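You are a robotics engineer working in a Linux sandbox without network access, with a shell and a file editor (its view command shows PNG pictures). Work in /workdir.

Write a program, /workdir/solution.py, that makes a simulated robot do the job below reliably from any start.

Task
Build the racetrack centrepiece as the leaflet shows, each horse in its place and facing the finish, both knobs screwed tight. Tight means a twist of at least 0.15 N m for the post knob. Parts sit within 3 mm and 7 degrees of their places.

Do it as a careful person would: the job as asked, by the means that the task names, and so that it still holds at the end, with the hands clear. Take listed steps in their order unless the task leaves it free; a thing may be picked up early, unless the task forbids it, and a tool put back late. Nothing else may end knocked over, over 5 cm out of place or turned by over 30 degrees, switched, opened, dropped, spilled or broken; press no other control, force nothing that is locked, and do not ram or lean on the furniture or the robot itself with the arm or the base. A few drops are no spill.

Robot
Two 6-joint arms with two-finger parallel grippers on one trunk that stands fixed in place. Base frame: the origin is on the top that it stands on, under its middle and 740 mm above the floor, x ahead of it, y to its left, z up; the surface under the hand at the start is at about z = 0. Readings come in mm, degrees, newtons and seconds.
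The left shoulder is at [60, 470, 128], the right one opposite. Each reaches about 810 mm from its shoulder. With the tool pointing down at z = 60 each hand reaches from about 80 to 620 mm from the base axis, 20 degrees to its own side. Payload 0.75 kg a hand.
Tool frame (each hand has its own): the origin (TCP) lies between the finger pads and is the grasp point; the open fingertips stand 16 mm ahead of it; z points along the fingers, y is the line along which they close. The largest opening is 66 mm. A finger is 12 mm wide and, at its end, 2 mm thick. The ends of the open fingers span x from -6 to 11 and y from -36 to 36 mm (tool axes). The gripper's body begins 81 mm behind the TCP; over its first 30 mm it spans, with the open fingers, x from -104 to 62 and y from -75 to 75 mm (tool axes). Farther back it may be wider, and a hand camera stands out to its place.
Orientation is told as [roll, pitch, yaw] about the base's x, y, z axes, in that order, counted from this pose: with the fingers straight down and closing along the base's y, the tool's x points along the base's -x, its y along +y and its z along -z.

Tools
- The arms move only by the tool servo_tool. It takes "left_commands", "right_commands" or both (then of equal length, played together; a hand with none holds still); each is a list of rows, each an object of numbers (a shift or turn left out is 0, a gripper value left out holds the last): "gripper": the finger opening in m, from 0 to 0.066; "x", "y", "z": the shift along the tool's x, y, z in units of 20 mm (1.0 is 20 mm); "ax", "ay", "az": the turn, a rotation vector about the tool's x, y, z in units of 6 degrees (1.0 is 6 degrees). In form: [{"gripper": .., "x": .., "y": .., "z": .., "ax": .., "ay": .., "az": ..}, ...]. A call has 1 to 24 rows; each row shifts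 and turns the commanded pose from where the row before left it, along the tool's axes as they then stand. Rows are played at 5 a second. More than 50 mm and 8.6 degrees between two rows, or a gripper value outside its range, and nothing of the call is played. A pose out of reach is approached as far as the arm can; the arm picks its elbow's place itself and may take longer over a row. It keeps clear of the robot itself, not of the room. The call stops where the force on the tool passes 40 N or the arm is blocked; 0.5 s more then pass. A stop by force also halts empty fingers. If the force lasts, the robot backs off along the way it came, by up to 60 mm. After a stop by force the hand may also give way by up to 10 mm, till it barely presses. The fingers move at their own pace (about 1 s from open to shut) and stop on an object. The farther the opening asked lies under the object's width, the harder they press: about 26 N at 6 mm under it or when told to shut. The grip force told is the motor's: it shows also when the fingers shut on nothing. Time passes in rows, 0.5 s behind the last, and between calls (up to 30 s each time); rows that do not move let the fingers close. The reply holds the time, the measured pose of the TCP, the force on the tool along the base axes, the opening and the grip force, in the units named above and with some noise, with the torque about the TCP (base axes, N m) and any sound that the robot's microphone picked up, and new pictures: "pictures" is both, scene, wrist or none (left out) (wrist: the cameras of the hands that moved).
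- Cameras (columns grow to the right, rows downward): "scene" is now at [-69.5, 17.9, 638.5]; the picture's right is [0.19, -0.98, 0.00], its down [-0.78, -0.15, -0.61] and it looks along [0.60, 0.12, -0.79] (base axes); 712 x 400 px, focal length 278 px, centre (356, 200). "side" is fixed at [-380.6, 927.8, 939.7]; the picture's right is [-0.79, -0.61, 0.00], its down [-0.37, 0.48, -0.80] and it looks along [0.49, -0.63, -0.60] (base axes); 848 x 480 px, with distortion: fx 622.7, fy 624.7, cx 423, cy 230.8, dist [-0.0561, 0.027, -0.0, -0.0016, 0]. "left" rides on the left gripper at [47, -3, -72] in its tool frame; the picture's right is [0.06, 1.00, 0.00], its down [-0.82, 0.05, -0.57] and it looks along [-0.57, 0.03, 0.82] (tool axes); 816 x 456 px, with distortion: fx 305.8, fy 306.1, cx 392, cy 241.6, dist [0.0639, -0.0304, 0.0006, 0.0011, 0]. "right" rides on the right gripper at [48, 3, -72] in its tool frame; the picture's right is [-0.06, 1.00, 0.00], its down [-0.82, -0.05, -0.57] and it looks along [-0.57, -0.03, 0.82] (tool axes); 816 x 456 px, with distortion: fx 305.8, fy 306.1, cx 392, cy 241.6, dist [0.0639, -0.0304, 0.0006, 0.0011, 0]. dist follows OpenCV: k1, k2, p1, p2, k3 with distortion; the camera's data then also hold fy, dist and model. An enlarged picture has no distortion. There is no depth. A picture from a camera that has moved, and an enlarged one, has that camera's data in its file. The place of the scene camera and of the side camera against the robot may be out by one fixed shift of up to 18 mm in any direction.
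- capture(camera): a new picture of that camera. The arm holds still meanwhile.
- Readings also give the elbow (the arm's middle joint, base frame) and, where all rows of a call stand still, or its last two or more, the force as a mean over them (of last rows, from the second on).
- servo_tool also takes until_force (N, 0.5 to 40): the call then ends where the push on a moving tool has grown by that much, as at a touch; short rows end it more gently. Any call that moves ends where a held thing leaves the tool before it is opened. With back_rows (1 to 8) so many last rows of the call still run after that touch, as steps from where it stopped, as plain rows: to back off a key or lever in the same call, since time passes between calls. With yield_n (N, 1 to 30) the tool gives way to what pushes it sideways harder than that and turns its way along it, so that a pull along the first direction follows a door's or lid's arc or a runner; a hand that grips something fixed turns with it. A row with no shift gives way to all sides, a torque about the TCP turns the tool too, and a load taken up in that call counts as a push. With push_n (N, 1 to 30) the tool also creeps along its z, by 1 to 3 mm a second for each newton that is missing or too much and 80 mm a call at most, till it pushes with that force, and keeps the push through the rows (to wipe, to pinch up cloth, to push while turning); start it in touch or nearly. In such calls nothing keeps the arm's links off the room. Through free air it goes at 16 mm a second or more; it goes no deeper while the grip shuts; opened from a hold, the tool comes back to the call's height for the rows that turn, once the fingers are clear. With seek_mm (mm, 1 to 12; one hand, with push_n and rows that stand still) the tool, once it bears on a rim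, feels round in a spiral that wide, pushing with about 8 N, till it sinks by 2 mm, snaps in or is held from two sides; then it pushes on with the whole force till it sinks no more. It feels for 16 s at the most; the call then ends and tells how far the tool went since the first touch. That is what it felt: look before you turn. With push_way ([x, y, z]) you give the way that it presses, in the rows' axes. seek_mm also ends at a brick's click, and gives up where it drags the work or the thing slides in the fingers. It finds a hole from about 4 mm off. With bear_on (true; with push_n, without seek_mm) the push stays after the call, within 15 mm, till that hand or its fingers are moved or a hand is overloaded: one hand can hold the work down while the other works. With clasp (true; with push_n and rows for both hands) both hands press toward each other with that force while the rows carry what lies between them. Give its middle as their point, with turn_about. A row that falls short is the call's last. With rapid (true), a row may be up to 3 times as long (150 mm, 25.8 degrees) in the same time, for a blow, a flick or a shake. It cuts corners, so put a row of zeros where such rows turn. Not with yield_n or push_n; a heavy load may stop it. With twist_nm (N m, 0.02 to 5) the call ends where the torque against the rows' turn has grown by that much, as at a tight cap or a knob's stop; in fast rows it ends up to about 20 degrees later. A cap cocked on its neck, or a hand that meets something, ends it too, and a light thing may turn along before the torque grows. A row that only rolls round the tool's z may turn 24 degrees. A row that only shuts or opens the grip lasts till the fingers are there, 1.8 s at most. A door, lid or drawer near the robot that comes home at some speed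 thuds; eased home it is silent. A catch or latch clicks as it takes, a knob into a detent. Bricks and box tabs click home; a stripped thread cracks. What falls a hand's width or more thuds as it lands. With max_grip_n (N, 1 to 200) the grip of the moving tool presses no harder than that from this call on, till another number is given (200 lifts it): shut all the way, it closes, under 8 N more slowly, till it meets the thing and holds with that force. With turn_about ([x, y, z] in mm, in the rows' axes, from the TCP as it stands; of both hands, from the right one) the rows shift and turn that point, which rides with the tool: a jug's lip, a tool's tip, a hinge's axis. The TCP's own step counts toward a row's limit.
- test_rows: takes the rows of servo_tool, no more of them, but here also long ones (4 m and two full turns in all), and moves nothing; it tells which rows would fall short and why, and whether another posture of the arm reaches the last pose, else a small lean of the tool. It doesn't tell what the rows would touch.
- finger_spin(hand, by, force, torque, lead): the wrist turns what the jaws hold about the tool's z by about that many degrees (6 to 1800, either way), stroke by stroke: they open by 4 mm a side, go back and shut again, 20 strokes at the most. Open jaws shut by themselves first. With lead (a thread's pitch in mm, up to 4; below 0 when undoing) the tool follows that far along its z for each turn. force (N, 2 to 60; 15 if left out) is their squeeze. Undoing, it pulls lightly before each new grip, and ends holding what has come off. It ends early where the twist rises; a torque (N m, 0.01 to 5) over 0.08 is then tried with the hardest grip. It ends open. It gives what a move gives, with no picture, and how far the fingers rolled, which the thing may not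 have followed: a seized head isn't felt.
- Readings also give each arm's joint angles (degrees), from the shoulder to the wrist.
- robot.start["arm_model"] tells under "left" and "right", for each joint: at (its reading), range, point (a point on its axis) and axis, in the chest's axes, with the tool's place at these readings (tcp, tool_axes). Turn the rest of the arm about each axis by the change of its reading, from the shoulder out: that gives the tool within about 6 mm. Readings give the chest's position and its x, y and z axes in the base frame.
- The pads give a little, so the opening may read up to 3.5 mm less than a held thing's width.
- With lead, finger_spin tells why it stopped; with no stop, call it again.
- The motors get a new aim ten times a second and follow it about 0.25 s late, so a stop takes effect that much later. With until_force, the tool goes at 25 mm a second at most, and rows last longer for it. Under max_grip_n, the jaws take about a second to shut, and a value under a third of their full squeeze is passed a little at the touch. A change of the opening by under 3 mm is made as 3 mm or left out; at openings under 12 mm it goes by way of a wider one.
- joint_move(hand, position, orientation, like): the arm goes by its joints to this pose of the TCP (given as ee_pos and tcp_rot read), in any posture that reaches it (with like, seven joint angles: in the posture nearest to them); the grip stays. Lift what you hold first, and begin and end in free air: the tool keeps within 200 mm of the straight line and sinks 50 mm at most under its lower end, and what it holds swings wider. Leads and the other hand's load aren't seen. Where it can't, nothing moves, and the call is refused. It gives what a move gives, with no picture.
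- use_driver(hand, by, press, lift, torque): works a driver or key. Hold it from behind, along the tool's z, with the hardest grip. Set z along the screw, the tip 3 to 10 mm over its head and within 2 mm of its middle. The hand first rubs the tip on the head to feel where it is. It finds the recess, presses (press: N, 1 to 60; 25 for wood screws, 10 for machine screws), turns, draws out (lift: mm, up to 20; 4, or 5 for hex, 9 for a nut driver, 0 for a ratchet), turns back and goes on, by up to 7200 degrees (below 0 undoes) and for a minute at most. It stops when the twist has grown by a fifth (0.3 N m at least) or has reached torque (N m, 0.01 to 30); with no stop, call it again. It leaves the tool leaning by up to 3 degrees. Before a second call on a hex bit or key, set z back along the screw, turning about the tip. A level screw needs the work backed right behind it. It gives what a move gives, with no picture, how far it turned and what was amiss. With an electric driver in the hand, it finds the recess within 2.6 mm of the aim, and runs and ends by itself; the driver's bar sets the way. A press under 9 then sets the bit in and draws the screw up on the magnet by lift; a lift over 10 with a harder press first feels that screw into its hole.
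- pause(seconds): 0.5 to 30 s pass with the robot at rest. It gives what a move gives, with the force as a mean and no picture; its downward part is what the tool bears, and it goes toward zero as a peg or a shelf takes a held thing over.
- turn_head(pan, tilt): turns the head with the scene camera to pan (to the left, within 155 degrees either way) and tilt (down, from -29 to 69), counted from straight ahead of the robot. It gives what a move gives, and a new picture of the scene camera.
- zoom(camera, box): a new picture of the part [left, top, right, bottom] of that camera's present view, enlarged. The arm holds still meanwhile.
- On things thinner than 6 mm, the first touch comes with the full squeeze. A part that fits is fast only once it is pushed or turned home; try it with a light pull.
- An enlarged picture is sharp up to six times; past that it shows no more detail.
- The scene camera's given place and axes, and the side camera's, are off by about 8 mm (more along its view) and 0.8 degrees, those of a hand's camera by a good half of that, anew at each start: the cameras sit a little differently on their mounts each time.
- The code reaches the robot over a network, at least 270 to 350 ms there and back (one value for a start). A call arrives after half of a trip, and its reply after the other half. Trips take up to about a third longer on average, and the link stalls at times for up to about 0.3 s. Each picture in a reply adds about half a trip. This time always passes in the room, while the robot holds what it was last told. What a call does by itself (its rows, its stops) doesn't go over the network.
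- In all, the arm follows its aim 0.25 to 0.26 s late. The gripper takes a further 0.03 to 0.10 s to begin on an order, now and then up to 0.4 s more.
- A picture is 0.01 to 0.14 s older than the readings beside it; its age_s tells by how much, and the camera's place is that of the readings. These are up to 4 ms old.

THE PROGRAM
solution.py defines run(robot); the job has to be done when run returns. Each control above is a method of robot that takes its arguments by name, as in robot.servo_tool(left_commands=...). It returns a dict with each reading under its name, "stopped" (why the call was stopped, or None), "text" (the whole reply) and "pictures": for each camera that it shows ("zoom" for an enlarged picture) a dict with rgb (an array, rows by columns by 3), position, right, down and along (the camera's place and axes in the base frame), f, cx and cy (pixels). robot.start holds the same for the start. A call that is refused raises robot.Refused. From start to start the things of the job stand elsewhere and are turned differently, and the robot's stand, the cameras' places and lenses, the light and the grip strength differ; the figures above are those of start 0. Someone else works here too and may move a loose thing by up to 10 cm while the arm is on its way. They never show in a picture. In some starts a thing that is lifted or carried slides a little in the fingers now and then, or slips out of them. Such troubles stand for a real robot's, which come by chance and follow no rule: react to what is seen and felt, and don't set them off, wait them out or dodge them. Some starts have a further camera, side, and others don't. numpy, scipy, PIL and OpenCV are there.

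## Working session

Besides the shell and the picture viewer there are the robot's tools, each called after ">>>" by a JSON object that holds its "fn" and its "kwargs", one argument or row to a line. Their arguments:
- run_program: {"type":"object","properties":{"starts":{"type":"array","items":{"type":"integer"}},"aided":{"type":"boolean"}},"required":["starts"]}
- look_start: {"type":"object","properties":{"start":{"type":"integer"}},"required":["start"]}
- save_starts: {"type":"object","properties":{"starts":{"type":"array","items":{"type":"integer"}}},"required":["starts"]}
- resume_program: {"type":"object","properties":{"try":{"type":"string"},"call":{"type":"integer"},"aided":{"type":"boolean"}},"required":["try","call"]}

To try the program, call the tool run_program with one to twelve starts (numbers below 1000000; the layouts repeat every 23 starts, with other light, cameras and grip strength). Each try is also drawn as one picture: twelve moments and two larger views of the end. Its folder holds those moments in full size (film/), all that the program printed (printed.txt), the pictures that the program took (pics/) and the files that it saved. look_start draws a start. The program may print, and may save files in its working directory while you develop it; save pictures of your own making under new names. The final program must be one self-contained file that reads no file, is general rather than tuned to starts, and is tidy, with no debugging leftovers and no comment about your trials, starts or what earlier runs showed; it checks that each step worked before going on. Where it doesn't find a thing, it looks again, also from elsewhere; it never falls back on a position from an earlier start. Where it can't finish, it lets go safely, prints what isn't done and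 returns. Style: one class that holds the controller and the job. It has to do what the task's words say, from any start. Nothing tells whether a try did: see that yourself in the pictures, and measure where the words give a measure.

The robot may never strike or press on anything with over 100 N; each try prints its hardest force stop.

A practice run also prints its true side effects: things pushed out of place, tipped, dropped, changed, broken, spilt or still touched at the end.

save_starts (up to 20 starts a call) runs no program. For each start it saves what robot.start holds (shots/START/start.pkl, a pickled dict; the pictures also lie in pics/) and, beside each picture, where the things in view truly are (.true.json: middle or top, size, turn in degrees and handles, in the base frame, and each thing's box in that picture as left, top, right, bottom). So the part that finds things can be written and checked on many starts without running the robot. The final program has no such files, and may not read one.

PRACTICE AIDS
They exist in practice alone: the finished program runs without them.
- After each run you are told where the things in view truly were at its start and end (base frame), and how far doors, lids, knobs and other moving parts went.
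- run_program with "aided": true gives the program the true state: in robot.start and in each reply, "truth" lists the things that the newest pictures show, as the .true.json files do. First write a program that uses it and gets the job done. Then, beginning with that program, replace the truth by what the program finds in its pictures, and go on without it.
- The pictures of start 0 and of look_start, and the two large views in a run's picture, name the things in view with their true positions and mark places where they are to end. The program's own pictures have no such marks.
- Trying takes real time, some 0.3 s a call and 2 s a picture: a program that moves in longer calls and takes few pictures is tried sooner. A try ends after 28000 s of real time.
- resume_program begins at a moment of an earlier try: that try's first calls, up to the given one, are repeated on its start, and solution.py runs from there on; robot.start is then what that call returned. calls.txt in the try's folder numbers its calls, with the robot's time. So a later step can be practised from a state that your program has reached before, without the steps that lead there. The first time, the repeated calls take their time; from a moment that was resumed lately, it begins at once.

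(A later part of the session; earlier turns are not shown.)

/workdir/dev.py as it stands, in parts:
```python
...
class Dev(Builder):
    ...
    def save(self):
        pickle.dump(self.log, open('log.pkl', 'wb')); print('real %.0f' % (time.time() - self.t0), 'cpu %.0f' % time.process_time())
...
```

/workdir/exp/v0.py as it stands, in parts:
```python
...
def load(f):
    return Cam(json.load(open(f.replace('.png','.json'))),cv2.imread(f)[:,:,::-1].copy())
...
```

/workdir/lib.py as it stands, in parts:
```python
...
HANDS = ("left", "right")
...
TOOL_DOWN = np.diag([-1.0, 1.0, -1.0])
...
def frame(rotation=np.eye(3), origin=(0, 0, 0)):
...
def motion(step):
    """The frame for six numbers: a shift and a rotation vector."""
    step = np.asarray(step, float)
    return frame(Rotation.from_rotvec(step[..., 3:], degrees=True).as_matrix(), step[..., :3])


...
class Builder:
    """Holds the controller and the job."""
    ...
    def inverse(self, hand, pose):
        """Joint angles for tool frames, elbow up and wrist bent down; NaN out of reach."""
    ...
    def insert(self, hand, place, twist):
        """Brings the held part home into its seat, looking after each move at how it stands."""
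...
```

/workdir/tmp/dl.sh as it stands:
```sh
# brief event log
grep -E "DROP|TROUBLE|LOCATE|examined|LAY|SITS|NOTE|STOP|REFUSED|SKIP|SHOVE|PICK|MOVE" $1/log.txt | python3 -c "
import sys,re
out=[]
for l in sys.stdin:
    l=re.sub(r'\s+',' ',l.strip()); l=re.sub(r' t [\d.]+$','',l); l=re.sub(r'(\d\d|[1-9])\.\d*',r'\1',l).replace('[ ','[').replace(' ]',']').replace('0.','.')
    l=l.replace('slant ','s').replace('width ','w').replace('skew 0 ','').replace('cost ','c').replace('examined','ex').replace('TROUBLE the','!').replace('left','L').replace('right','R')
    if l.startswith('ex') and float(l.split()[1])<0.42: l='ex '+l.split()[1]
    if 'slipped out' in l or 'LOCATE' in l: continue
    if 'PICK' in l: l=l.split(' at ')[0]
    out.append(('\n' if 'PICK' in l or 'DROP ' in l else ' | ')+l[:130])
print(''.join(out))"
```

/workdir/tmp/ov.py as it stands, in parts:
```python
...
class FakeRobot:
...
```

>>> {"fn": "run_program", "kwargs": {
  "starts": [12,13,14,15,16,17,18,19,20,21,100,103]
}}

```text
start 12: the program ran to its end; ended at 3070 s after 1716 calls; force stops 0; side effects: none; picture: runs/032_start12/film.png
truly, at the start (base frame, mm): track fence middle [195.0, 345.0, 30.0], turned -94.0 degrees; track fence middle [245.0, 342.0, 30.0], turned -94.0 degrees; track fence middle [295.0, 338.0, 30.0], turned -94.0 degrees; track fence middle [345.0, 336.0, 30.0], turned -94.0 degrees; red racehorse middle [319.0, -239.0, 38.0], turned -91.0 degrees; blue racehorse middle [220.0, -237.0, 38.0], turned -91.0 degrees; yellow racehorse middle [369.0, -240.0, 38.0], turned -91.0 degrees; purple racehorse middle [269.0, -238.0, 38.0], turned -91.0 degrees; finish post middle [290.0, 426.0, 26.0], turned 163.0 degrees; finish post middle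 [306.0, 438.0, 73.0], turned -94.0 degrees; finish banner middle [546.0, -331.0, 13.0], turned 75.0 degrees; rose bush middle [299.0, -444.0, 26.0], turned 144.0 degrees; rose bush middle [340.0, -169.0, 26.0], turned -145.0 degrees; podium middle [461.0, -339.0, 16.0], turned 33.0 degrees; gold trophy middle [193.0, 529.0, 21.0], turned 164.0 degrees; post knob middle [573.0, 261.0, 12.0], turned -118.0 degrees
truly, at the end (base frame, mm): track fence middle [392.0, 16.0, 32.0], turned -91.0 degrees; track fence middle [222.0, 19.0, 32.0], turned -91.0 degrees; track fence middle [395.0, 151.0, 32.0], turned -91.0 degrees; track fence middle [225.0, 154.0, 32.0], turned -91.0 degrees; red racehorse middle [289.0, -20.0, 40.0], turned -91.0 degrees; blue racehorse middle [361.0, 74.0, 40.0], turned -91.0 degrees; yellow racehorse middle [257.0, 101.0, 40.0], turned -91.0 degrees; purple racehorse middle [328.0, 169.0, 40.0], turned -91.0 degrees; finish post middle [289.0, 424.0, 26.0], turned 180.0 degrees; finish post middle [390.0, -87.0, 75.0], turned -1.0 degrees; finish banner middle [546.0, -331.0, 13.0], turned 75.0 degrees; rose bush middle [434.0, 142.0, 35.0], turned -92.0 degrees; rose bush middle [432.0, -18.0, 35.0], turned -109.0 degrees; podium middle [434.0, 62.0, 25.0], turned 154.0 degrees; gold trophy middle [434.0, 62.0, 55.0], turned 103.0 degrees; post knob middle [573.0, 261.0, 12.0], turned -118.0 degrees
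left ['post', 'banner', 'knob', 'knob'] t 3067.5

start 13: the program ran to its end; ended at 1476 s after 1074 calls; force stops 0; side effects: none; picture: runs/032_start13/film.png
truly, at the start (base frame, mm): track fence middle [210.0, 263.0, 30.0], turned -75.0 degrees; track fence middle [258.0, 276.0, 30.0], turned -75.0 degrees; track fence middle [306.0, 289.0, 30.0], turned -75.0 degrees; track fence middle [355.0, 302.0, 30.0], turned -75.0 degrees; red racehorse middle [402.0, -309.0, 38.0], turned -81.0 degrees; blue racehorse middle [304.0, -326.0, 38.0], turned -81.0 degrees; yellow racehorse middle [452.0, -301.0, 38.0], turned -81.0 degrees; purple racehorse middle [353.0, -318.0, 38.0], turned -81.0 degrees; finish post middle [208.0, 367.0, 73.0], turned -75.0 degrees; finish post middle [286.0, 387.0, 73.0], turned -75.0 degrees; finish banner middle [661.0, -401.0, 13.0], turned -26.0 degrees; rose bush middle [244.0, -456.0, 26.0], turned 158.0 degrees; rose bush middle [148.0, -181.0, 26.0], turned -117.0 degrees; podium middle [218.0, -364.0, 16.0], turned -37.0 degrees; gold trophy middle [478.0, 415.0, 21.0], turned 100.0 degrees; post knob middle [588.0, 252.0, 12.0], turned -123.0 degrees
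truly, at the end (base frame, mm): track fence middle [434.0, -61.0, 32.0], turned 95.0 degrees; track fence middle [421.0, 73.0, 32.0], turned -85.0 degrees; track fence middle [252.0, 58.0, 32.0], turned 95.0 degrees; track fence middle [265.0, -77.0, 32.0], turned -85.0 degrees; red racehorse middle [336.0, -108.0, 40.0], turned -85.0 degrees; blue racehorse middle [397.0, -7.0, 40.0], turned -85.0 degrees; yellow racehorse middle [290.0, 8.0, 40.0], turned -85.0 degrees; purple racehorse middle [353.0, 84.0, 40.0], turned -85.0 degrees; finish post middle [274.0, -180.0, 75.0], turned 2.0 degrees; finish post middle [443.0, -164.0, 75.0], turned 2.0 degrees; finish banner middle [359.0, -171.0, 118.0], turned 6.0 degrees; rose bush middle [477.0, -90.0, 35.0], turned -177.0 degrees; rose bush middle [462.0, 70.0, 35.0], turned -143.0 degrees; podium middle [470.0, -11.0, 25.0], turned 125.0 degrees; gold trophy middle [469.0, -11.0, 55.0], turned 107.0 degrees; post knob middle [443.0, -164.0, 146.0], turned 175.0 degrees
left [] t 1473.6

start 14: the program ran to its end; ended at 14154 s after 6999 calls; force stops 1, the hardest at 40 N; side effects: none; picture: runs/032_start14/film.png
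truly, at the start (base frame, mm): track fence middle [362.0, 358.0, 30.0], turned -99.0 degrees; track fence middle [412.0, 350.0, 30.0], turned -99.0 degrees; track fence middle [461.0, 342.0, 30.0], turned -99.0 degrees; track fence middle [511.0, 334.0, 30.0], turned -99.0 degrees; red racehorse middle [402.0, -201.0, 38.0], turned -94.0 degrees; blue racehorse middle [303.0, -193.0, 38.0], turned -94.0 degrees; yellow racehorse middle [452.0, -204.0, 38.0], turned -94.0 degrees; purple racehorse middle [352.0, -197.0, 38.0], turned -94.0 degrees; finish post middle [403.0, 453.0, 73.0], turned -99.0 degrees; finish post middle [482.0, 440.0, 73.0], turned -99.0 degrees; finish banner middle [606.0, -352.0, 13.0], turned -67.0 degrees; rose bush middle [225.0, -381.0, 26.0], turned -1.0 degrees; rose bush middle [299.0, -455.0, 13.0], turned 154.0 degrees; podium middle [136.0, -355.0, 16.0], turned 99.0 degrees; gold trophy middle [228.0, 413.0, 21.0], turned 148.0 degrees; post knob middle [623.0, 285.0, 12.0], turned 45.0 degrees
truly, at the end (base frame, mm): track fence middle [272.0, 39.0, 32.0], turned -94.0 degrees; track fence middle [452.0, 161.0, 32.0], turned -94.0 degrees; track fence middle [282.0, 174.0, 32.0], turned 86.0 degrees; track fence middle [442.0, 26.0, 32.0], turned -94.0 degrees; red racehorse middle [337.0, -4.0, 40.0], turned -94.0 degrees; blue racehorse middle [414.0, 86.0, 40.0], turned -94.0 degrees; yellow racehorse middle [311.0, 118.0, 40.0], turned -95.0 degrees; purple racehorse middle [386.0, 183.0, 40.0], turned -95.0 degrees; finish post middle [265.0, -64.0, 75.0], turned 176.0 degrees; finish post middle [434.0, -76.0, 75.0], turned 82.0 degrees; finish banner middle [350.0, -71.0, 118.0], turned -4.0 degrees; rose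 bush middle [491.0, 150.0, 35.0], turned 81.0 degrees; rose bush middle [480.0, -10.0, 35.0], turned -123.0 degrees; podium middle [486.0, 70.0, 25.0], turned -172.0 degrees; gold trophy middle [486.0, 70.0, 55.0], turned -157.0 degrees; post knob middle [434.0, -76.0, 146.0], turned -91.0 degrees
left ['knob'] t 14152.0

start 15: the program ran to its end; ended at 1791 s after 1152 calls; force stops 0; side effects: none; picture: runs/032_start15/film.png
truly, at the start (base frame, mm): track fence middle [240.0, 369.0, 30.0], turned -94.0 degrees; track fence middle [289.0, 365.0, 30.0], turned -94.0 degrees; track fence middle [339.0, 362.0, 30.0], turned -94.0 degrees; track fence middle [389.0, 359.0, 30.0], turned -94.0 degrees; red racehorse middle [404.0, -246.0, 38.0], turned -82.0 degrees; blue racehorse middle [305.0, -260.0, 38.0], turned -82.0 degrees; yellow racehorse middle [453.0, -239.0, 38.0], turned -82.0 degrees; purple racehorse middle [354.0, -253.0, 38.0], turned -82.0 degrees; finish post middle [271.0, 467.0, 73.0], turned -94.0 degrees; finish post middle [351.0, 462.0, 73.0], turned -94.0 degrees; finish banner middle [539.0, -266.0, 13.0], turned 102.0 degrees; rose bush middle [684.0, -185.0, 26.0], turned -126.0 degrees; rose bush middle [198.0, -328.0, 26.0], turned 128.0 degrees; podium middle [623.0, -201.0, 16.0], turned -81.0 degrees; gold trophy middle [258.0, 585.0, 21.0], turned -13.0 degrees; post knob middle [625.0, 342.0, 12.0], turned -45.0 degrees
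truly, at the end (base frame, mm): track fence middle [398.0, 50.0, 32.0], turned -84.0 degrees; track fence middle [229.0, 33.0, 32.0], turned -84.0 degrees; track fence middle [385.0, 184.0, 32.0], turned -84.0 degrees; track fence middle [216.0, 168.0, 32.0], turned -84.0 degrees; red racehorse middle [300.0, 3.0, 40.0], turned -84.0 degrees; blue racehorse middle [361.0, 104.0, 40.0], turned -84.0 degrees; yellow racehorse middle [254.0, 118.0, 40.0], turned -84.0 degrees; purple racehorse middle [316.0, 195.0, 40.0], turned -84.0 degrees; finish post middle [239.0, -69.0, 75.0], turned -179.0 degrees; finish post middle [408.0, -52.0, 75.0], turned 4.0 degrees; finish banner middle [323.0, -61.0, 118.0], turned 6.0 degrees; rose bush middle [442.0, 21.0, 35.0], turned -81.0 degrees; rose bush middle [426.0, 181.0, 35.0], turned -166.0 degrees; podium middle [434.0, 101.0, 25.0], turned -133.0 degrees; gold trophy middle [434.0, 101.0, 55.0], turned -82.0 degrees; post knob middle [408.0, -52.0, 146.0], turned 99.0 degrees
left [] t 1788.2

start 16: the program ran to its end; ended at 1401 s after 950 calls; force stops 0; side effects: none; picture: runs/032_start16/film.png
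truly, at the start (base frame, mm): track fence middle [200.0, 250.0, 30.0], turned -73.0 degrees; track fence middle [248.0, 264.0, 30.0], turned -73.0 degrees; track fence middle [295.0, 279.0, 30.0], turned -73.0 degrees; track fence middle [343.0, 294.0, 30.0], turned -73.0 degrees; red racehorse middle [318.0, -300.0, 38.0], turned -84.0 degrees; blue racehorse middle [218.0, -310.0, 38.0], turned -84.0 degrees; yellow racehorse middle [368.0, -296.0, 38.0], turned -84.0 degrees; purple racehorse middle [268.0, -305.0, 38.0], turned -84.0 degrees; finish post middle [194.0, 353.0, 73.0], turned -73.0 degrees; finish post middle [270.0, 376.0, 73.0], turned -73.0 degrees; finish banner middle [568.0, -311.0, 13.0], turned 169.0 degrees; rose bush middle [461.0, -469.0, 26.0], turned 131.0 degrees; rose bush middle [232.0, -413.0, 33.0], turned 148.0 degrees; podium middle [60.0, -180.0, 16.0], turned -173.0 degrees; gold trophy middle [529.0, 347.0, 21.0], turned -167.0 degrees; post knob middle [453.0, 279.0, 12.0], turned 63.0 degrees
truly, at the end (base frame, mm): track fence middle [347.0, 97.0, 32.0], turned -85.0 degrees; track fence middle [191.0, -54.0, 32.0], turned -85.0 degrees; track fence middle [178.0, 81.0, 32.0], turned 95.0 degrees; track fence middle [359.0, -38.0, 32.0], turned -84.0 degrees; red racehorse middle [262.0, -86.0, 40.0], turned -84.0 degrees; blue racehorse middle [322.0, 15.0, 40.0], turned -85.0 degrees; yellow racehorse middle [216.0, 30.0, 40.0], turned -84.0 degrees; purple racehorse middle [279.0, 107.0, 40.0], turned -84.0 degrees; finish post middle [200.0, -157.0, 75.0], turned -179.0 degrees; finish post middle [370.0, -140.0, 75.0], turned 2.0 degrees; finish banner middle [285.0, -149.0, 118.0], turned -174.0 degrees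; rose bush middle [404.0, -67.0, 35.0], turned -176.0 degrees; rose bush middle [388.0, 92.0, 35.0], turned 37.0 degrees; podium middle [396.0, 13.0, 25.0], turned -62.0 degrees; gold trophy middle [395.0, 13.0, 55.0], turned -176.0 degrees; post knob middle [370.0, -141.0, 147.0], turned 11.0 degrees
left [] t 1398.8

start 17: the program ran to its end; ended at 2177 s after 1332 calls; force stops 0; side effects: none; picture: runs/032_start17/film.png
truly, at the start (base frame, mm): track fence middle [306.0, 236.0, 30.0], turned -87.0 degrees; track fence middle [356.0, 239.0, 30.0], turned -87.0 degrees; track fence middle [406.0, 242.0, 30.0], turned -87.0 degrees; track fence middle [456.0, 245.0, 30.0], turned -87.0 degrees; red racehorse middle [336.0, -359.0, 38.0], turned -83.0 degrees; blue racehorse middle [237.0, -370.0, 38.0], turned -83.0 degrees; yellow racehorse middle [386.0, -353.0, 38.0], turned -83.0 degrees; purple racehorse middle [287.0, -364.0, 38.0], turned -83.0 degrees; finish post middle [325.0, 337.0, 73.0], turned -87.0 degrees; finish post middle [405.0, 342.0, 73.0], turned -87.0 degrees; finish banner middle [478.0, -351.0, 13.0], turned -95.0 degrees; rose bush middle [114.0, -33.0, 26.0], turned 66.0 degrees; rose bush middle [161.0, -246.0, 26.0], turned -112.0 degrees; podium middle [607.0, -323.0, 16.0], turned 92.0 degrees; gold trophy middle [527.0, 448.0, 21.0], turned 84.0 degrees; post knob middle [584.0, 310.0, 12.0], turned 51.0 degrees
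truly, at the end (base frame, mm): track fence middle [455.0, 87.0, 32.0], turned -114.0 degrees; track fence middle [245.0, 32.0, 32.0], turned -114.0 degrees; track fence middle [299.0, 155.0, 32.0], turned 66.0 degrees; track fence middle [400.0, -37.0, 32.0], turned -114.0 degrees; red racehorse middle [292.0, -31.0, 40.0], turned -114.0 degrees; blue racehorse middle [394.0, 28.0, 40.0], turned -114.0 degrees; yellow racehorse middle [308.0, 93.0, 40.0], turned -114.0 degrees; purple racehorse middle [401.0, 129.0, 40.0], turned -114.0 degrees; finish post middle [359.0, -131.0, 75.0], turned 152.0 degrees; finish post middle [203.0, -62.0, 75.0], turned 152.0 degrees; finish banner middle [281.0, -97.0, 118.0], turned 156.0 degrees; rose bush middle [489.0, 63.0, 35.0], turned 128.0 degrees; rose bush middle [425.0, -84.0, 35.0], turned 169.0 degrees; podium middle [457.0, -11.0, 25.0], turned -81.0 degrees; gold trophy middle [457.0, -10.0, 55.0], turned 47.0 degrees; post knob middle [203.0, -62.0, 146.0], turned -138.0 degrees
left [] t 2175.1

start 18: the program ran to its end; ended at 84 s after 27 calls; force stops 0; side effects: none; picture: runs/032_start18/film.png
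truly, at the start (base frame, mm): track fence middle [223.0, 442.0, 30.0], turned -85.0 degrees; track fence middle [273.0, 446.0, 30.0], turned -85.0 degrees; track fence middle [323.0, 450.0, 30.0], turned -85.0 degrees; track fence middle [373.0, 454.0, 30.0], turned -85.0 degrees; red racehorse middle [370.0, -161.0, 38.0], turned -90.0 degrees; blue racehorse middle [270.0, -161.0, 38.0], turned -90.0 degrees; yellow racehorse middle [420.0, -160.0, 38.0], turned -90.0 degrees; purple racehorse middle [320.0, -161.0, 38.0], turned -90.0 degrees; finish post middle [240.0, 544.0, 73.0], turned -85.0 degrees; finish post middle [320.0, 550.0, 73.0], turned -85.0 degrees; finish banner middle [571.0, -263.0, 13.0], turned -78.0 degrees; rose bush middle [138.0, -151.0, 26.0], turned 107.0 degrees; rose bush middle [97.0, -251.0, 26.0], turned 129.0 degrees; podium middle [331.0, -377.0, 16.0], turned -93.0 degrees; gold trophy middle [622.0, 396.0, 21.0], turned 62.0 degrees; post knob middle [144.0, 290.0, 12.0], turned 19.0 degrees
truly, at the end (base frame, mm): track fence middle [223.0, 442.0, 30.0], turned -85.0 degrees; track fence middle [273.0, 446.0, 30.0], turned -85.0 degrees; track fence middle [323.0, 450.0, 30.0], turned -85.0 degrees; track fence middle [373.0, 454.0, 30.0], turned -85.0 degrees; red racehorse middle [370.0, -161.0, 38.0], turned -90.0 degrees; blue racehorse middle [270.0, -161.0, 38.0], turned -90.0 degrees; yellow racehorse middle [420.0, -160.0, 38.0], turned -90.0 degrees; purple racehorse middle [320.0, -161.0, 38.0], turned -90.0 degrees; finish post middle [240.0, 544.0, 73.0], turned -85.0 degrees; finish post middle [320.0, 550.0, 73.0], turned -85.0 degrees; finish banner middle [571.0, -263.0, 13.0], turned -78.0 degrees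; rose bush middle [138.0, -151.0, 26.0], turned 107.0 degrees; rose bush middle [97.0, -251.0, 26.0], turned 129.0 degrees; podium middle [331.0, -377.0, 16.0], turned -93.0 degrees; gold trophy middle [622.0, 396.0, 21.0], turned 62.0 degrees; post knob middle [144.0, 290.0, 12.0], turned 19.0 degrees
CRASH *waypoints], speed, spin), **options)
           ~~~~~~~~~~~^^^^^^^^^^^^^^^^^^^^^^^^^^^^^^^^^^^^^^^^^^^^^^^^^^^^^^^^^^^^^^^^^^^^^^^^^^^^^^^^
  File "solution.py", line 966, in follow
    raise Trouble(f"the {hand} arm was stopped on its way")
<run_path>.Trouble: the right arm was stopped on its way

start 19: the program ran to its end; ended at 1462 s after 1010 calls; force stops 0; side effects: none; picture: runs/032_start19/film.png
truly, at the start (base frame, mm): track fence middle [118.0, 284.0, 30.0], turned -121.0 degrees; track fence middle [161.0, 258.0, 30.0], turned -121.0 degrees; track fence middle [204.0, 233.0, 30.0], turned -121.0 degrees; track fence middle [247.0, 207.0, 30.0], turned -121.0 degrees; red racehorse middle [375.0, -397.0, 38.0], turned -90.0 degrees; blue racehorse middle [275.0, -398.0, 38.0], turned -90.0 degrees; yellow racehorse middle [425.0, -397.0, 38.0], turned -90.0 degrees; purple racehorse middle [325.0, -397.0, 38.0], turned -90.0 degrees; finish post middle [191.0, 357.0, 73.0], turned -121.0 degrees; finish post middle [260.0, 316.0, 73.0], turned -121.0 degrees; finish banner middle [580.0, -450.0, 13.0], turned 142.0 degrees; rose bush middle [111.0, -330.0, 26.0], turned -71.0 degrees; rose bush middle [352.0, -582.0, 26.0], turned -26.0 degrees; podium middle [181.0, -290.0, 16.0], turned -123.0 degrees; gold trophy middle [475.0, 183.0, 21.0], turned -51.0 degrees; post knob middle [594.0, 330.0, 12.0], turned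 -172.0 degrees
truly, at the end (base frame, mm): track fence middle [418.0, 41.0, 32.0], turned -88.0 degrees; track fence middle [249.0, 36.0, 32.0], turned 92.0 degrees; track fence middle [423.0, -94.0, 32.0], turned -88.0 degrees; track fence middle [253.0, -99.0, 32.0], turned -89.0 degrees; red racehorse middle [322.0, -135.0, 40.0], turned -88.0 degrees; blue racehorse middle [389.0, -37.0, 40.0], turned -89.0 degrees; yellow racehorse middle [283.0, -16.0, 40.0], turned -88.0 degrees; purple racehorse middle [351.0, 56.0, 40.0], turned -88.0 degrees; finish post middle [426.0, -197.0, 75.0], turned -2.0 degrees; finish post middle [256.0, -202.0, 75.0], turned 87.0 degrees; finish banner middle [341.0, -200.0, 118.0], turned -178.0 degrees; rose bush middle [459.0, 34.0, 35.0], turned 130.0 degrees; rose bush middle [464.0, -126.0, 35.0], turned 23.0 degrees; podium middle [462.0, -46.0, 25.0], turned 0.0 degrees; gold trophy middle [461.0, -46.0, 55.0], turned -109.0 degrees; post knob middle [426.0, -197.0, 146.0], turned 13.0 degrees
left [] t 1459.5

start 20: the program ran to its end; ended at 1443 s after 979 calls; force stops 0; side effects: none; picture: runs/032_start20/film.png
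truly, at the start (base frame, mm): track fence middle [272.0, 355.0, 30.0], turned -102.0 degrees; track fence middle [321.0, 345.0, 30.0], turned -102.0 degrees; track fence middle [370.0, 334.0, 30.0], turned -102.0 degrees; track fence middle [419.0, 323.0, 30.0], turned -102.0 degrees; red racehorse middle [361.0, -246.0, 38.0], turned -98.0 degrees; blue racehorse middle [261.0, -232.0, 38.0], turned -98.0 degrees; yellow racehorse middle [410.0, -253.0, 38.0], turned -98.0 degrees; purple racehorse middle [311.0, -239.0, 38.0], turned -98.0 degrees; finish post middle [318.0, 448.0, 73.0], turned -102.0 degrees; finish post middle [396.0, 431.0, 73.0], turned -102.0 degrees; finish banner middle [609.0, -370.0, 13.0], turned -131.0 degrees; rose bush middle [131.0, -175.0, 26.0], turned -96.0 degrees; rose bush middle [410.0, -464.0, 26.0], turned 13.0 degrees; podium middle [204.0, -426.0, 16.0], turned 74.0 degrees; gold trophy middle [543.0, 428.0, 21.0], turned 144.0 degrees; post knob middle [515.0, 230.0, 12.0], turned -8.0 degrees
truly, at the end (base frame, mm): track fence middle [434.0, -3.0, 32.0], turned 86.0 degrees; track fence middle [265.0, 10.0, 32.0], turned -94.0 degrees; track fence middle [444.0, 131.0, 32.0], turned -94.0 degrees; track fence middle [275.0, 144.0, 32.0], turned 86.0 degrees; red racehorse middle [329.0, -33.0, 40.0], turned -95.0 degrees; blue racehorse middle [407.0, 56.0, 40.0], turned -94.0 degrees; yellow racehorse middle [304.0, 89.0, 40.0], turned -95.0 degrees; purple racehorse middle [379.0, 154.0, 40.0], turned -94.0 degrees; finish post middle [256.0, -93.0, 75.0], turned 172.0 degrees; finish post middle [426.0, -106.0, 75.0], turned -97.0 degrees; finish banner middle [341.0, -100.0, 118.0], turned 176.0 degrees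; rose bush middle [484.0, 121.0, 35.0], turned -116.0 degrees; rose bush middle [472.0, -39.0, 35.0], turned 77.0 degrees; podium middle [478.0, 41.0, 25.0], turned -171.0 degrees; gold trophy middle [478.0, 40.0, 55.0], turned 94.0 degrees; post knob middle [426.0, -106.0, 147.0], turned -138.0 degrees
left [] t 1441.0

start 21: the program ran to its end; ended at 1549 s after 1059 calls; force stops 0; side effects: none; picture: runs/032_start21/film.png
truly, at the start (base frame, mm): track fence middle [217.0, 325.0, 30.0], turned -88.0 degrees; track fence middle [267.0, 327.0, 30.0], turned -88.0 degrees; track fence middle [317.0, 329.0, 30.0], turned -88.0 degrees; track fence middle [367.0, 330.0, 30.0], turned -88.0 degrees; red racehorse middle [270.0, -240.0, 38.0], turned -94.0 degrees; blue racehorse middle [171.0, -233.0, 38.0], turned -94.0 degrees; yellow racehorse middle [320.0, -244.0, 38.0], turned -94.0 degrees; purple racehorse middle [221.0, -237.0, 38.0], turned -94.0 degrees; finish post middle [239.0, 426.0, 73.0], turned -88.0 degrees; finish post middle [319.0, 429.0, 73.0], turned -88.0 degrees; finish banner middle [516.0, -297.0, 13.0], turned 5.0 degrees; rose bush middle [-2.0, -252.0, 26.0], turned 156.0 degrees; rose bush middle [406.0, -444.0, 26.0], turned -42.0 degrees; podium middle [262.0, -460.0, 16.0], turned -140.0 degrees; gold trophy middle [566.0, 456.0, 21.0], turned -45.0 degrees; post knob middle [217.0, 528.0, 12.0], turned -77.0 degrees
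truly, at the end (base frame, mm): track fence middle [356.0, 12.0, 32.0], turned -94.0 degrees; track fence middle [187.0, 25.0, 32.0], turned -94.0 degrees; track fence middle [366.0, 147.0, 32.0], turned -94.0 degrees; track fence middle [197.0, 160.0, 32.0], turned -94.0 degrees; red racehorse middle [251.0, -18.0, 40.0], turned -94.0 degrees; blue racehorse middle [329.0, 72.0, 40.0], turned -94.0 degrees; yellow racehorse middle [226.0, 105.0, 40.0], turned -94.0 degrees; purple racehorse middle [301.0, 169.0, 40.0], turned -94.0 degrees; finish post middle [179.0, -78.0, 75.0], turned 172.0 degrees; finish post middle [349.0, -90.0, 75.0], turned -7.0 degrees; finish banner middle [265.0, -84.0, 118.0], turned -4.0 degrees; rose bush middle [395.0, -24.0, 35.0], turned 72.0 degrees; rose bush middle [406.0, 136.0, 35.0], turned 101.0 degrees; podium middle [401.0, 57.0, 25.0], turned 25.0 degrees; gold trophy middle [401.0, 57.0, 55.0], turned -64.0 degrees; post knob middle [179.0, -78.0, 147.0], turned 128.0 degrees
left [] t 1547.0

start 100: the program ran to its end; ended at 1523 s after 1119 calls; force stops 0; side effects: none; picture: runs/032_start100/film.png
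truly, at the start (base frame, mm): track fence middle [187.0, 357.0, 30.0], turned -95.0 degrees; track fence middle [237.0, 353.0, 30.0], turned -95.0 degrees; track fence middle [286.0, 349.0, 30.0], turned -95.0 degrees; track fence middle [336.0, 345.0, 30.0], turned -95.0 degrees; red racehorse middle [265.0, -225.0, 38.0], turned -86.0 degrees; blue racehorse middle [165.0, -233.0, 38.0], turned -86.0 degrees; yellow racehorse middle [315.0, -221.0, 38.0], turned -86.0 degrees; purple racehorse middle [215.0, -229.0, 38.0], turned -86.0 degrees; finish post middle [220.0, 454.0, 73.0], turned -95.0 degrees; finish post middle [299.0, 448.0, 73.0], turned -95.0 degrees; finish banner middle [511.0, -332.0, 13.0], turned 6.0 degrees; rose bush middle [548.0, -262.0, 26.0], turned 149.0 degrees; rose bush middle [138.0, -330.0, 26.0], turned 32.0 degrees; podium middle [464.0, -223.0, 16.0], turned -118.0 degrees; gold trophy middle [415.0, 321.0, 21.0], turned -156.0 degrees; post knob middle [203.0, 542.0, 12.0], turned -66.0 degrees
truly, at the end (base frame, mm): track fence middle [331.0, 30.0, 32.0], turned -88.0 degrees; track fence middle [161.0, 24.0, 32.0], turned -88.0 degrees; track fence middle [326.0, 166.0, 32.0], turned -88.0 degrees; track fence middle [156.0, 159.0, 32.0], turned -88.0 degrees; red racehorse middle [230.0, -11.0, 40.0], turned -88.0 degrees; blue racehorse middle [297.0, 87.0, 40.0], turned -88.0 degrees; yellow racehorse middle [191.0, 107.0, 40.0], turned -88.0 degrees; purple racehorse middle [258.0, 180.0, 40.0], turned -88.0 degrees; finish post middle [335.0, -72.0, 75.0], turned 89.0 degrees; finish post middle [165.0, -79.0, 75.0], turned 179.0 degrees; finish banner middle [250.0, -76.0, 118.0], turned 2.0 degrees; rose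 bush middle [373.0, -1.0, 35.0], turned 138.0 degrees; rose bush middle [366.0, 160.0, 35.0], turned 93.0 degrees; podium middle [370.0, 79.0, 25.0], turned 137.0 degrees; gold trophy middle [370.0, 80.0, 55.0], turned 132.0 degrees; post knob middle [165.0, -79.0, 146.0], turned -18.0 degrees
left [] t 1520.6

start 103: the program ran to its end; ended at 1926 s after 1219 calls; force stops 0; side effects: none; picture: runs/032_start103/film.png
truly, at the start (base frame, mm): track fence middle [364.0, 471.0, 30.0], turned -99.0 degrees; track fence middle [413.0, 463.0, 30.0], turned -99.0 degrees; track fence middle [462.0, 455.0, 30.0], turned -99.0 degrees; track fence middle [512.0, 447.0, 30.0], turned -99.0 degrees; red racehorse middle [364.0, -119.0, 38.0], turned -94.0 degrees; blue racehorse middle [264.0, -112.0, 38.0], turned -94.0 degrees; yellow racehorse middle [413.0, -123.0, 38.0], turned -94.0 degrees; purple racehorse middle [314.0, -116.0, 38.0], turned -94.0 degrees; finish post middle [405.0, 565.0, 73.0], turned -99.0 degrees; finish post middle [484.0, 553.0, 73.0], turned -99.0 degrees; finish banner middle [546.0, -257.0, 13.0], turned -132.0 degrees; rose bush middle [252.0, -302.0, 26.0], turned -41.0 degrees; rose bush middle [337.0, -299.0, 13.0], turned 24.0 degrees; podium middle [568.0, -131.0, 16.0], turned -12.0 degrees; gold trophy middle [491.0, 670.0, 21.0], turned 31.0 degrees; post knob middle [258.0, 394.0, 12.0], turned 51.0 degrees
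truly, at the end (base frame, mm): track fence middle [288.0, 279.0, 32.0], turned 86.0 degrees; track fence middle [457.0, 268.0, 32.0], turned -94.0 degrees; track fence middle [448.0, 133.0, 32.0], turned -94.0 degrees; track fence middle [278.0, 145.0, 32.0], turned -94.0 degrees; red racehorse middle [343.0, 102.0, 40.0], turned -94.0 degrees; blue racehorse middle [420.0, 193.0, 40.0], turned -94.0 degrees; yellow racehorse middle [317.0, 225.0, 40.0], turned -94.0 degrees; purple racehorse middle [391.0, 290.0, 40.0], turned -94.0 degrees; finish post middle [441.0, 31.0, 75.0], turned 172.0 degrees; finish post middle [271.0, 42.0, 75.0], turned 172.0 degrees; finish banner middle [356.0, 36.0, 118.0], turned 176.0 degrees; rose bush middle [497.0, 257.0, 35.0], turned 26.0 degrees; rose bush middle [486.0, 98.0, 35.0], turned 42.0 degrees; podium middle [492.0, 178.0, 25.0], turned 7.0 degrees; gold trophy middle [491.0, 177.0, 55.0], turned -48.0 degrees; post knob middle [441.0, 31.0, 146.0], turned -167.0 degrees
left [] t 1923.5
```

```bash
cd /workdir; for s in 12 14; do echo "== $s"; bash tmp/dl.sh runs/032_start$s | sed -n '/PICK post/,$p' | cut -c1-900 | head -12; done; echo == 18; cat runs/032_start18/log.txt | grep -v "^  \|^    " | cut -c1-250; for s in 13 15 16 17 19 20 21 100 103; do echo "== $s"; grep -E "TROUBLE|STOP|REFUSED|LAY|NOTE|SHOVE" runs/032_start$s/log.txt | cut -c1-110; done
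```

```text
== 12
[458] PICK post L s30 w16 c2 | [465] MOVE L c1 goal | ex .37 | ex .39 | ex .35 | ex .41 | ex .43 [.39 .46 .45 .54 .] [-111 -45 7 70 68 -70] | ex .26 | ex .55 [.58 .53 .88 .] [503 15 8 -69 69 69] | [630] TROUBLE no post can be taken | ex .22 | ex .54 [.58 .5 .88 .] [503 15 8 -69 69 69] | [666] TROUBLE no post can be taken | ex .23 | ex .53 [.52 .53 .9 .] [504 119 8 69 68 -69] | [702] TROUBLE no post can be taken | ex .23 | ex .54 [.58 .49 .9 .] [503 18 8 -69 69 69] | [738] TROUBLE no post can be taken | ex .24 | ex .55 [.59 .51 .88 .] [503 18 7 -69 69 69] | [774] TROUBLE no post can be taken | ex .24 | ex .54 [.59 .47 .88 .] [503 18 7 -69 69 69] | [810] TROUBLE no post can be taken | ex .24 | ex .55 [.6 .49 .88 .] [503 17 7 -69 69 69] | [846] TROUBLE no post can be taken | ex .27 | ex .54 [.58 .5 .87 .] [503 18 7 -69 69 69] | [882] TROUBLE no post can be taken | ex .22 | ex .55 [.6 .49 .8
== 14
[482] PICK post L s45 w16 c3 | [489] MOVE L c2 goal
[512] PICK post L s15 w16 c.4 | [519] MOVE L c.3 goal
[542] PICK banner R s4 w18 c.5 | [553] MOVE R c.1 goal
[583] PICK knob L s19 w16 c19
[588] PICK knob L s42 w16 skew 33 c24 | [595] ! knob was missed | ex .20 | ex .27 | ex .33 | ex .16 | [811] TROUBLE a knob was not found
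[817] PICK knob L s17 w16 skew 12 c25 | [826] MOVE L c17 handover | STOP 836 servo_tool stopped in row 7 (L hand): the force on the tool passed its limit at 40 N (the readings are from after the sto | [837] ! L arm was stopped on its way | ex .84 [.82 .85 .91 .] [307 339 11 80 64 -76]
[864] PICK knob L s27 w16 c16 | [872] MOVE L c16 handover | [885] MOVE R c10 [150 -60 .]
[893] PICK knob R s8 w25 c6 | [900] MOVE R c6 goal | ex .06 | ex -.05 | ex .21 | [1322] TROUBLE a knob was not found | ex .28 | ex -.07 | ex .26 | ex .19 | ex .25 | [1536] TROUBLE a knob was not found | ex .19 | ex -.06 | ex .17 | [1722] TROUBLE a knob was not found | ex .36 | ex .21 | ex .22 | [1930] TROUBLE a knob was not found | ex .26 | ex .23 | ex .08 | ex .05 | ex .23 | ex .13 | ex .13 | [2183] TROUBLE a knob was not found | ex .04 | ex -.01 | ex .24 | [2406] TROUBLE a knob was not found | ex .21 | ex .15 | ex .21 | ex .28 | ex .22 | ex .15 | ex .28 | [2635] TROUBLE a knob was not found | ex .21 | ex .08 | ex .10 | ex -.13 | [2855] TROUBLE a knob was not found | ex -.05 | ex .19 | ex .00 | ex .37 | ex -.09 | [3081] TROUBLE a knob was not found | ex .22 | ex .13 | ex .14 | ex .30 | ex .11 | [3320] TROUBLE a knob was not found | ex .20 | ex .28 | ex -.03 | ex .32 | ex .25 | ex .25 | 
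== 18
STOP 26 servo_tool stopped in row 23 (right hand): the arm was blocked; the commanded pose is now the measured one
Traceback (most recent call last):
<run_path>.Trouble: the right arm was stopped on its way
real 74 cpu 6
== 13
[384] TROUBLE the trophy is not where it was
== 15
[933] TROUBLE the knob does not sit
== 16
[275] TROUBLE the bush is not where it was
== 17
[435] TROUBLE the board is not where it was
[461] TROUBLE the board is not where it was
[521] TROUBLE the post is not where it was
[820] TROUBLE the post has shifted in the fingers
== 19
== 20
[527] LAY DOWN left [ 150.07   10.14   22.51 -124.72 -124.72   -5.45]
== 21
[410] TROUBLE the trophy is not where it was
[805] TROUBLE the knob was missed
== 100
[505] SHOVE right [ 544.89 -311.78   22.92  111.34 -141.43   -0.  ] [-36.06 -36.06   0.  ]
[514] TROUBLE forced shove
[884] LAY DOWN left [ 469.61  450.04   23.08    0.   -175.      0.  ]
== 103
[394] TROUBLE the podium is not where it was
[621] SHOVE left [ 528.89  705.37   26.05   41.8  -175.08   -0.  ] [-47.12 -19.52   0.  ]
[630] TROUBLE forced shove
  REFUSED joint_move it found no way there; nothing moved
STOP 686 servo_tool stopped in row 22 (right hand): the held thing left the tool; the commanded pose is now th
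[687] TROUBLE the knob slipped out
```

```bash
cd /workdir && sed -n 88,108p src/20_calib.py; sed -n 167,196p src/20_calib.py; python3 - <<'EOF'
import pickle
L=pickle.load(open('runs/032_start18/log.pkl','rb'))
for n,(c,kw,r) in enumerate(L,1):
    if n>=19: print(n,c,len(kw.get('right_commands',[])),r['t'],r.get('right_ee_pos'),r.get('right_joint angles'),r.get('right_force'))
print(L[25][2]['text'][:400])
EOF
python3 -c "
from PIL import Image
im=Image.open('/workdir/runs/032_start18/film.png'); im.crop((0,400,1280,1000)).save('/workdir/tmp/a.png')"
```

```text
        return Record(pose=inv(self.board) @ view.pose @ motion(step), doubt=0.3 ** 2 * inv(result.jac.T @ result.jac))

    def find_board(self):
        """Turns the head to the board and ties the scene camera to it."""
        for pan, tilt in ((None, None), (0, 55), (25, 55), (-25, 55), (0, 40), (0, 68)):
            self.scene_pose = None
            reply = self.call("capture", camera="scene") if pan is None else self.call("turn_head", pan=pan, tilt=tilt)
            view = self.scene_view(reply, "scene")
            self.board = self.rough_board(view)
            if self.board is None:
                continue
            towards = carry(self.board, (-140, -40, 0)) - view.pose[:3, 3]
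            self.overview = self.scene_view(self.call("turn_head", pan=float(heading(towards)), tilt=58.0), "scene")
            corners = [(x, y, 0) for x in BOARD_X for y in BOARD_Y]
            camera = self.camera_by_holes(self.zoom("scene", carry(self.board, corners), 1.05), 40, 21)
            if camera is not None:
                self.scene_on_board = camera.pose
                self.overview.pose = self.scene_pose = self.board @ self.scene_on_board
                return
        raise Trouble("the board was not found")

    def note_sighting(self, hand, view):
        """Adds a hand camera's view of the board to the calibration."""
        camera = self.camera_by_holes(view, 50 if sum(s[0] == hand for s in self.sightings) < 2 else 25)
        if camera is not None:
            wobble = np.diag(np.square([0.5, 0.5, 0.5, 0.1, 0.1, 0.1]))
            self.sightings.append((hand, self.read_joints(hand), camera.pose, inv(np.linalg.cholesky(camera.doubt + wobble))))
            self.solve_calibration()
        print("  sighting", hand, None if camera is None else amount(inv(view.pose) @ self.board @ camera.pose), None if camera is None else amount(inv(self.tool(hand) @ self.arm[hand].mount) @ self.board @ camera.pose))  #D

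    def calibrate(self, hand):
        """Looks at the board from a spread of postures, near and far."""
        arm = self.arm[hand]
        foot, side = arm.shoulder * (1, 1, 0), arm.side
        middle = carry(self.board, (-130, 0, 0))
        full, bearing = norm((middle - foot)[:2]), heading(middle - foot)
        poses = []
        for short, aside, height, lean, way, roll in (
                (100, 0, 230, 0, 0, 0), (60, 0, 150, 20, 0, 50), (10, -4, 130, 25, 40, 110), (40, 5, 140, 25, 90, 20),
                (170, 3, 170, 0, 0, -20), (30, -5, 130, 25, -80, -60), (0, 0, 140, 30, -20, -120), (130, 0, 190, 25, 0, 0)):
            span = min(full - short, 525 + 160 * np.sin(np.radians(lean)) * np.cos(np.radians(way)))
            point = foot + turn(2, bearing + aside) @ (span, 0, height)
            poses.append(self.tool_frame(hand, point, lean, way * side, roll * side))
        for joints in self.inverse(hand, np.array(poses)):
            if np.isnan(joints).any() or joints[4] < 22:
                continue
            reply = self.swing(hand, joints, rest=1, picture=True)
            self.note_sighting(hand, self.wrist_view(hand, reply))
        self.swing(hand, self.parked(hand), rest=2)
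        self.note_sighting(hand, self.zoom(hand, carry(self.board, HOLES)))

19 servo_tool 11 51.0 [322.5, 61.6, 178.0] [62.8, 59.4, 0.0, 1.9, 2.9, 106.8, -45.7] [3.2, 5.6, 4.2]
20 servo_tool 12 54.8 [363.8, 42.7, 166.0] [52.8, 61.7, 0.0, 1.9, 20.6, 105.8, -106.0] [4.6, 6.0, 5.6]
21 servo_tool 15 59.3 [259.1, 32.4, 169.4] [59.0, 62.4, 0.0, 1.6, 31.3, 121.5, -15.9] [2.5, 3.8, 4.1]
22 servo_tool 11 62.7 [265.5, 12.3, 174.9] [65.1, 59.7, 0.0, 1.6, 5.8, 126.6, 21.7] [-0.4, -1.3, -3.9]
23 servo_tool 13 66.7 [342.5, -2.2, 150.6] [66.1, 63.3, 0.0, 1.9, -23.7, 120.3, 60.6] [3.3, 6.2, 3.7]
24 servo_tool 13 70.5 [334.7, 81.2, 165.5] [66.4, 61.3, 0.0, 1.9, -9.0, 100.3, 124.2] [2.9, 5.6, 4.2]
25 servo_tool 21 75.9 [309.8, 30.5, 200.8] [62.7, 56.7, 0.0, 1.9, 2.6, 115.8, 9.5] [0.1, 1.8, -1.6]
26 servo_tool 23 82.4 [528.0, -370.6, 338.0] [0.7, 43.4, 0.0, 2.5, 35.8, 126.7, -55.9] [10.8, 0.5, 9.9]
27 joint_move 0 83.8 [526.4, -371.5, 341.5] [0.7, 42.5, 0.0, 3.2, 35.2, 126.6, -56.2] [3.9, -0.1, 4.5]
t: 82.4
left_ee_pos: [338.8, 537.0, 279.8]
left_tcp_rot: [2.7, -13.7, -88.4]
left_force: [1.2, -0.2, 1.4]
left_mean force: [-3.25, -1.68, -3.27]
left_torque: [-0.04, 0.11, 0.0]
left_gripper_width: 66.0
left_finger_force: 0.1
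left_joint angles: [-23.0, -12.3, 0.0, 94.7, 13.9, 99.9, -109.1]
left_elbow: [55.0, 467.9, 434.2]
right_ee_pos: [528.0, -370.6, 338.0]
right_tcp_rot: [4.0, -27.8, 79.2]
right_
```

View /workdir/tmp/a.png

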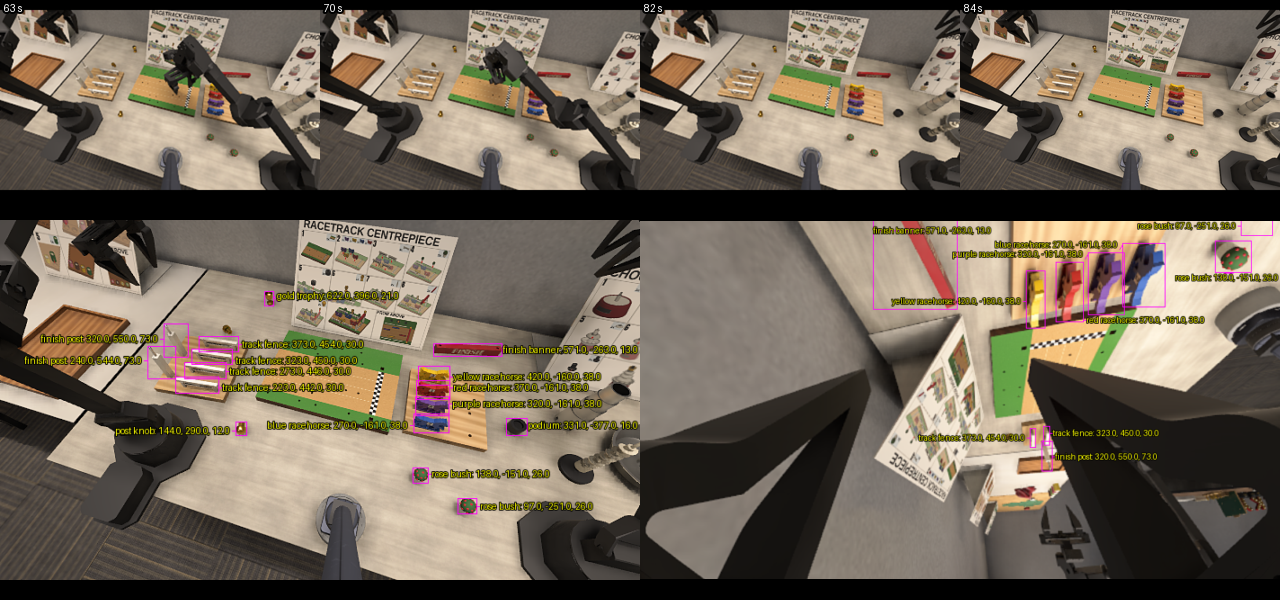

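```bash
cd /workdir && cat > tmp/t86.py <<'EOF'
import sys,glob,re,time; sys.path.insert(0,'tmp')
from ov import *
L=pickle.load(open('runs/032_start18/log.pkl','rb'))
for n,(c,kw,r) in enumerate(L,1):
    if n in (3,4,5,17,18,19): print(n,c,len(kw.get('right_commands',[])),r['t'],r.get('right_ee_pos'),r.get('right_tcp_rot'),r.get('right_joint angles'),r.get('right_force'), r.get('right_elbow'),kw if c=='joint_move' else '', [l for l in r['text'].split('\n') if not re.match('left_|right_|t:|chest|head',l)])
b=Builder(FakeRobot(0)); print(b.arm['right'].bend,b.arm['right'].limits)
EOF
python3 tmp/t86.py; grep sighting runs/032_start18/log.txt | cut -c1-120 | tail -9
```

```text
3 servo_tool 6 5.3 [328.9, -473.6, 304.2] [0.2, -10.9, -0.5] [-1.0, -22.5, 0.0, 98.6, 0.2, 93.1, -0.5] [0.5, -0.4, -2.9] [-0.2, -469.0, 428.0]  ["right joints allow a turn about the tool's z of: [170.0, -170.0]"]
4 joint_move 0 6.3 [328.6, -470.9, 300.2] [0.0, -9.9, 0.0] [-0.2, -22.1, 0.0, 98.9, 0.0, 93.3, -0.2] [1.0, -0.8, 1.8] [2.0, -470.0, 428.1] {'hand': 'right', 'position': [329.6346895874485, -469.96592882269096, 298.96965069589], 'orientation': [-0.18007547671305474, -9.650530146088188, -0.06599471693032809], 'like': [0.17, -21.841219430006316, 0.0, 98.89340725575191, -0.22, 93.29806930738717, 0.22]} []
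  sighting left [ 0.03  0.79 -0.41  0.05  0.13  0.1 ] [ 0.16  0.53 -0.35  0.02  0.03  0.05]
  sighting right [10.13  2.68  2.12 -0.82 -1.66 -2.88] [ 0.13  0.22 -0.03  0.03 -0.02 -0.01]
  sighting right [-0.01 -0.32 -0.76  0.33 -0.17  0.24] [-0.66  0.31 -0.03  0.07  0.11 -0.03]
  sighting right [ 0.91  1.11 -0.07 -0.28  0.04 -0.37] [-0.04  0.17 -0.11 -0.05  0.03 -0.01]
  sighting right [-0.59  0.76 -0.   -0.32 -0.04 -0.08] [-0.01  0.3  -0.1  -0.09 -0.04 -0.04]
  sighting right [ 1.42 -0.19 -0.29  0.04 -0.13 -0.12] [ 0.67 -0.04 -0.06  0.02 -0.05 -0.06]
  sighting right None None
  sighting right [ 1.3   0.04  0.71 -0.37  0.07 -0.  ] [ 0.33 -0.44  0.03 -0.18  0.   -0.03]
  sighting right [-0.49  0.01  0.35 -0.14 -0.12  0.01] [-0.36 -0.02  0.25 -0.1  -0.1   0.01]Traceback (most recent call last):
  File "/workdir/tmp/t86.py", line 5, in <module>
    if n in (3,4,5,17,18,19): print(n,c,len(kw.get('right_commands',[])),r['t'],r.get('right_ee_pos'),r.get('right_tcp_rot'),r.get('right_joint angles'),r.get('right_force'), r.get('right_elbow'),kw if c=='joint_move' else '', [l for l in r['text'].split('\n') if not re.match('left_|right_|t:|chest|head',l)])
                                                                         ~^^^^^
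KeyError: 't'
```

```bash
cd /workdir && cat > tmp/t86.py <<'EOF'
import sys,glob,re,time; sys.path.insert(0,'tmp')
from ov import *
L=pickle.load(open('runs/032_start18/log.pkl','rb'))
b=Builder(FakeRobot(0)); print(b.arm['right'].bend,b.arm['right'].limits)
k=L[3][1]; cmd=frame(Rotation.from_euler('xyz',k['orientation'],degrees=True).as_matrix()@TOOL_DOWN,k['position'])
for n in range(18,26):
    Q=[]
    for r in L[n][1]['right_commands']:
        cmd=cmd@motion([20*r.get(a,0) for a in 'xyz']+[6*r.get('a'+a,0) for a in 'xyz']); Q.append(b.inverse('right',cmd))
    print(n+1,(np.array(Q)[:,2]-b.arm['right'].bend).round(),Q[-1].round(),[l for l in L[n][2]['text'].split('\n') if not re.match('left|right|t:|chest|head|pic',l)])
# smallest elbow reading in every run
for run in sorted(glob.glob('runs/03[12]*')):
    L=pickle.load(open(run+'/log.pkl','rb')); E=np.array([[r[h+'_joint angles'][3] for h in HANDS] for c,k,r in L if 'left_joint angles' in r])
    print(run[14:],E[:24].min(0),E[24:].min(0,initial=99),end='; ')
EOF
python3 tmp/t86.py
```

```text
11.227722890388142 [[-175. -104.    2. -175. -105. -175.]
 [ 175.   70.  178.  175.  126.  175.]]
19 [ 86.  86.  88.  90.  92.  95.  98. 102. 104. 105. 105.] [ -4. -25. 116.   5.  58. -52.] []
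20 [ 91.  91.  91.  92.  93.  94.  97.  99. 103. 105. 106. 106.] [ -26.  -21.  117.   33.   64. -140.] []
21 [ 91.  91.  91.  91.  92.  93.  94.  95.  96.  98. 100. 102. 103. 103. 103.] [-12. -20. 114.  30.  84. -40.] []
22 [ 93.  92.  92.  92.  93.  95.  98. 102. 105. 106. 106.] [  3. -33. 117.   2.  85.  23.] []
23 [ 99.  92.  91.  91.  92.  93.  94.  96.  99. 102. 105. 105. 105.] [  5. -21. 117. -24.  75.  80.] []
24 [ 94.  94.  94.  94.  95.  97.  99. 101. 104. 107. 109. 109. 109.] [  4. -25. 120. -15.  47. 136.] []
25 [101.  93.  92.  92.  91.  91.  91.  92.  93.  94.  95.  96.  98. 100. 102. 105. 107. 110. 112. 112. 112.] [ -6. -41. 123.   6.  63.  -3.] []
26 [105.  97.  89.  88.  86.  84.  82.  80.  78.  76.  74.  72.  70.  68.  67.  67.  67.  68.  70.  71.  72.  72.  72.] [-133.    0.   83.   20.  123. -149.] ['stops so far: 1', 'stopped in row 23 (right hand): the arm was blocked; the commanded pose is now the measured one']
100 [91.1 54.4] [51.3 43. ]; 101 [65.5 33.3] [32.5 34.6]; 102 [65.5 25. ] [37.4 33.9]; 103 [65.8 18.3] [41.6 32.1]; 92 [81.1 11.8] [40.8 28.8]; 93 [82.  22.2] [42.1 28.2]; 94 [61.7 54.6] [35.4 42.3]; 95 [51.8 21.3] [28.1 52.6]; 96 [58.6 56.9] [31.5 38.7]; 97 [53.5 57.1] [27.8 37.9]; 98 [53.3 54.4] [35.1 31.5]; 99 [65.5 43. ] [32.9 32.8]; 100 [90.  53.8] [34.9 35.1]; 103 [66.  16.3] [30.6 34. ]; 12 [76.9 28.4] [42.  25.7]; 13 [48.6 50.9] [36.1 33.8]; 14 [72.4 22.4] [34.  31.4]; 15 [82.8 33.5] [49.6 29.5]; 16 [75.1 61. ] [45.6 41.4]; 17 [38.9 53.9] [27.6 37.2]; 18 [88.2  1.6] [99. 99.]; 19 [39.7 53.8] [45.7 44.8]; 20 [69.8 52.9] [35.2 37.6]; 21 [81.3 57.6] [51.9 32.9]; 
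```

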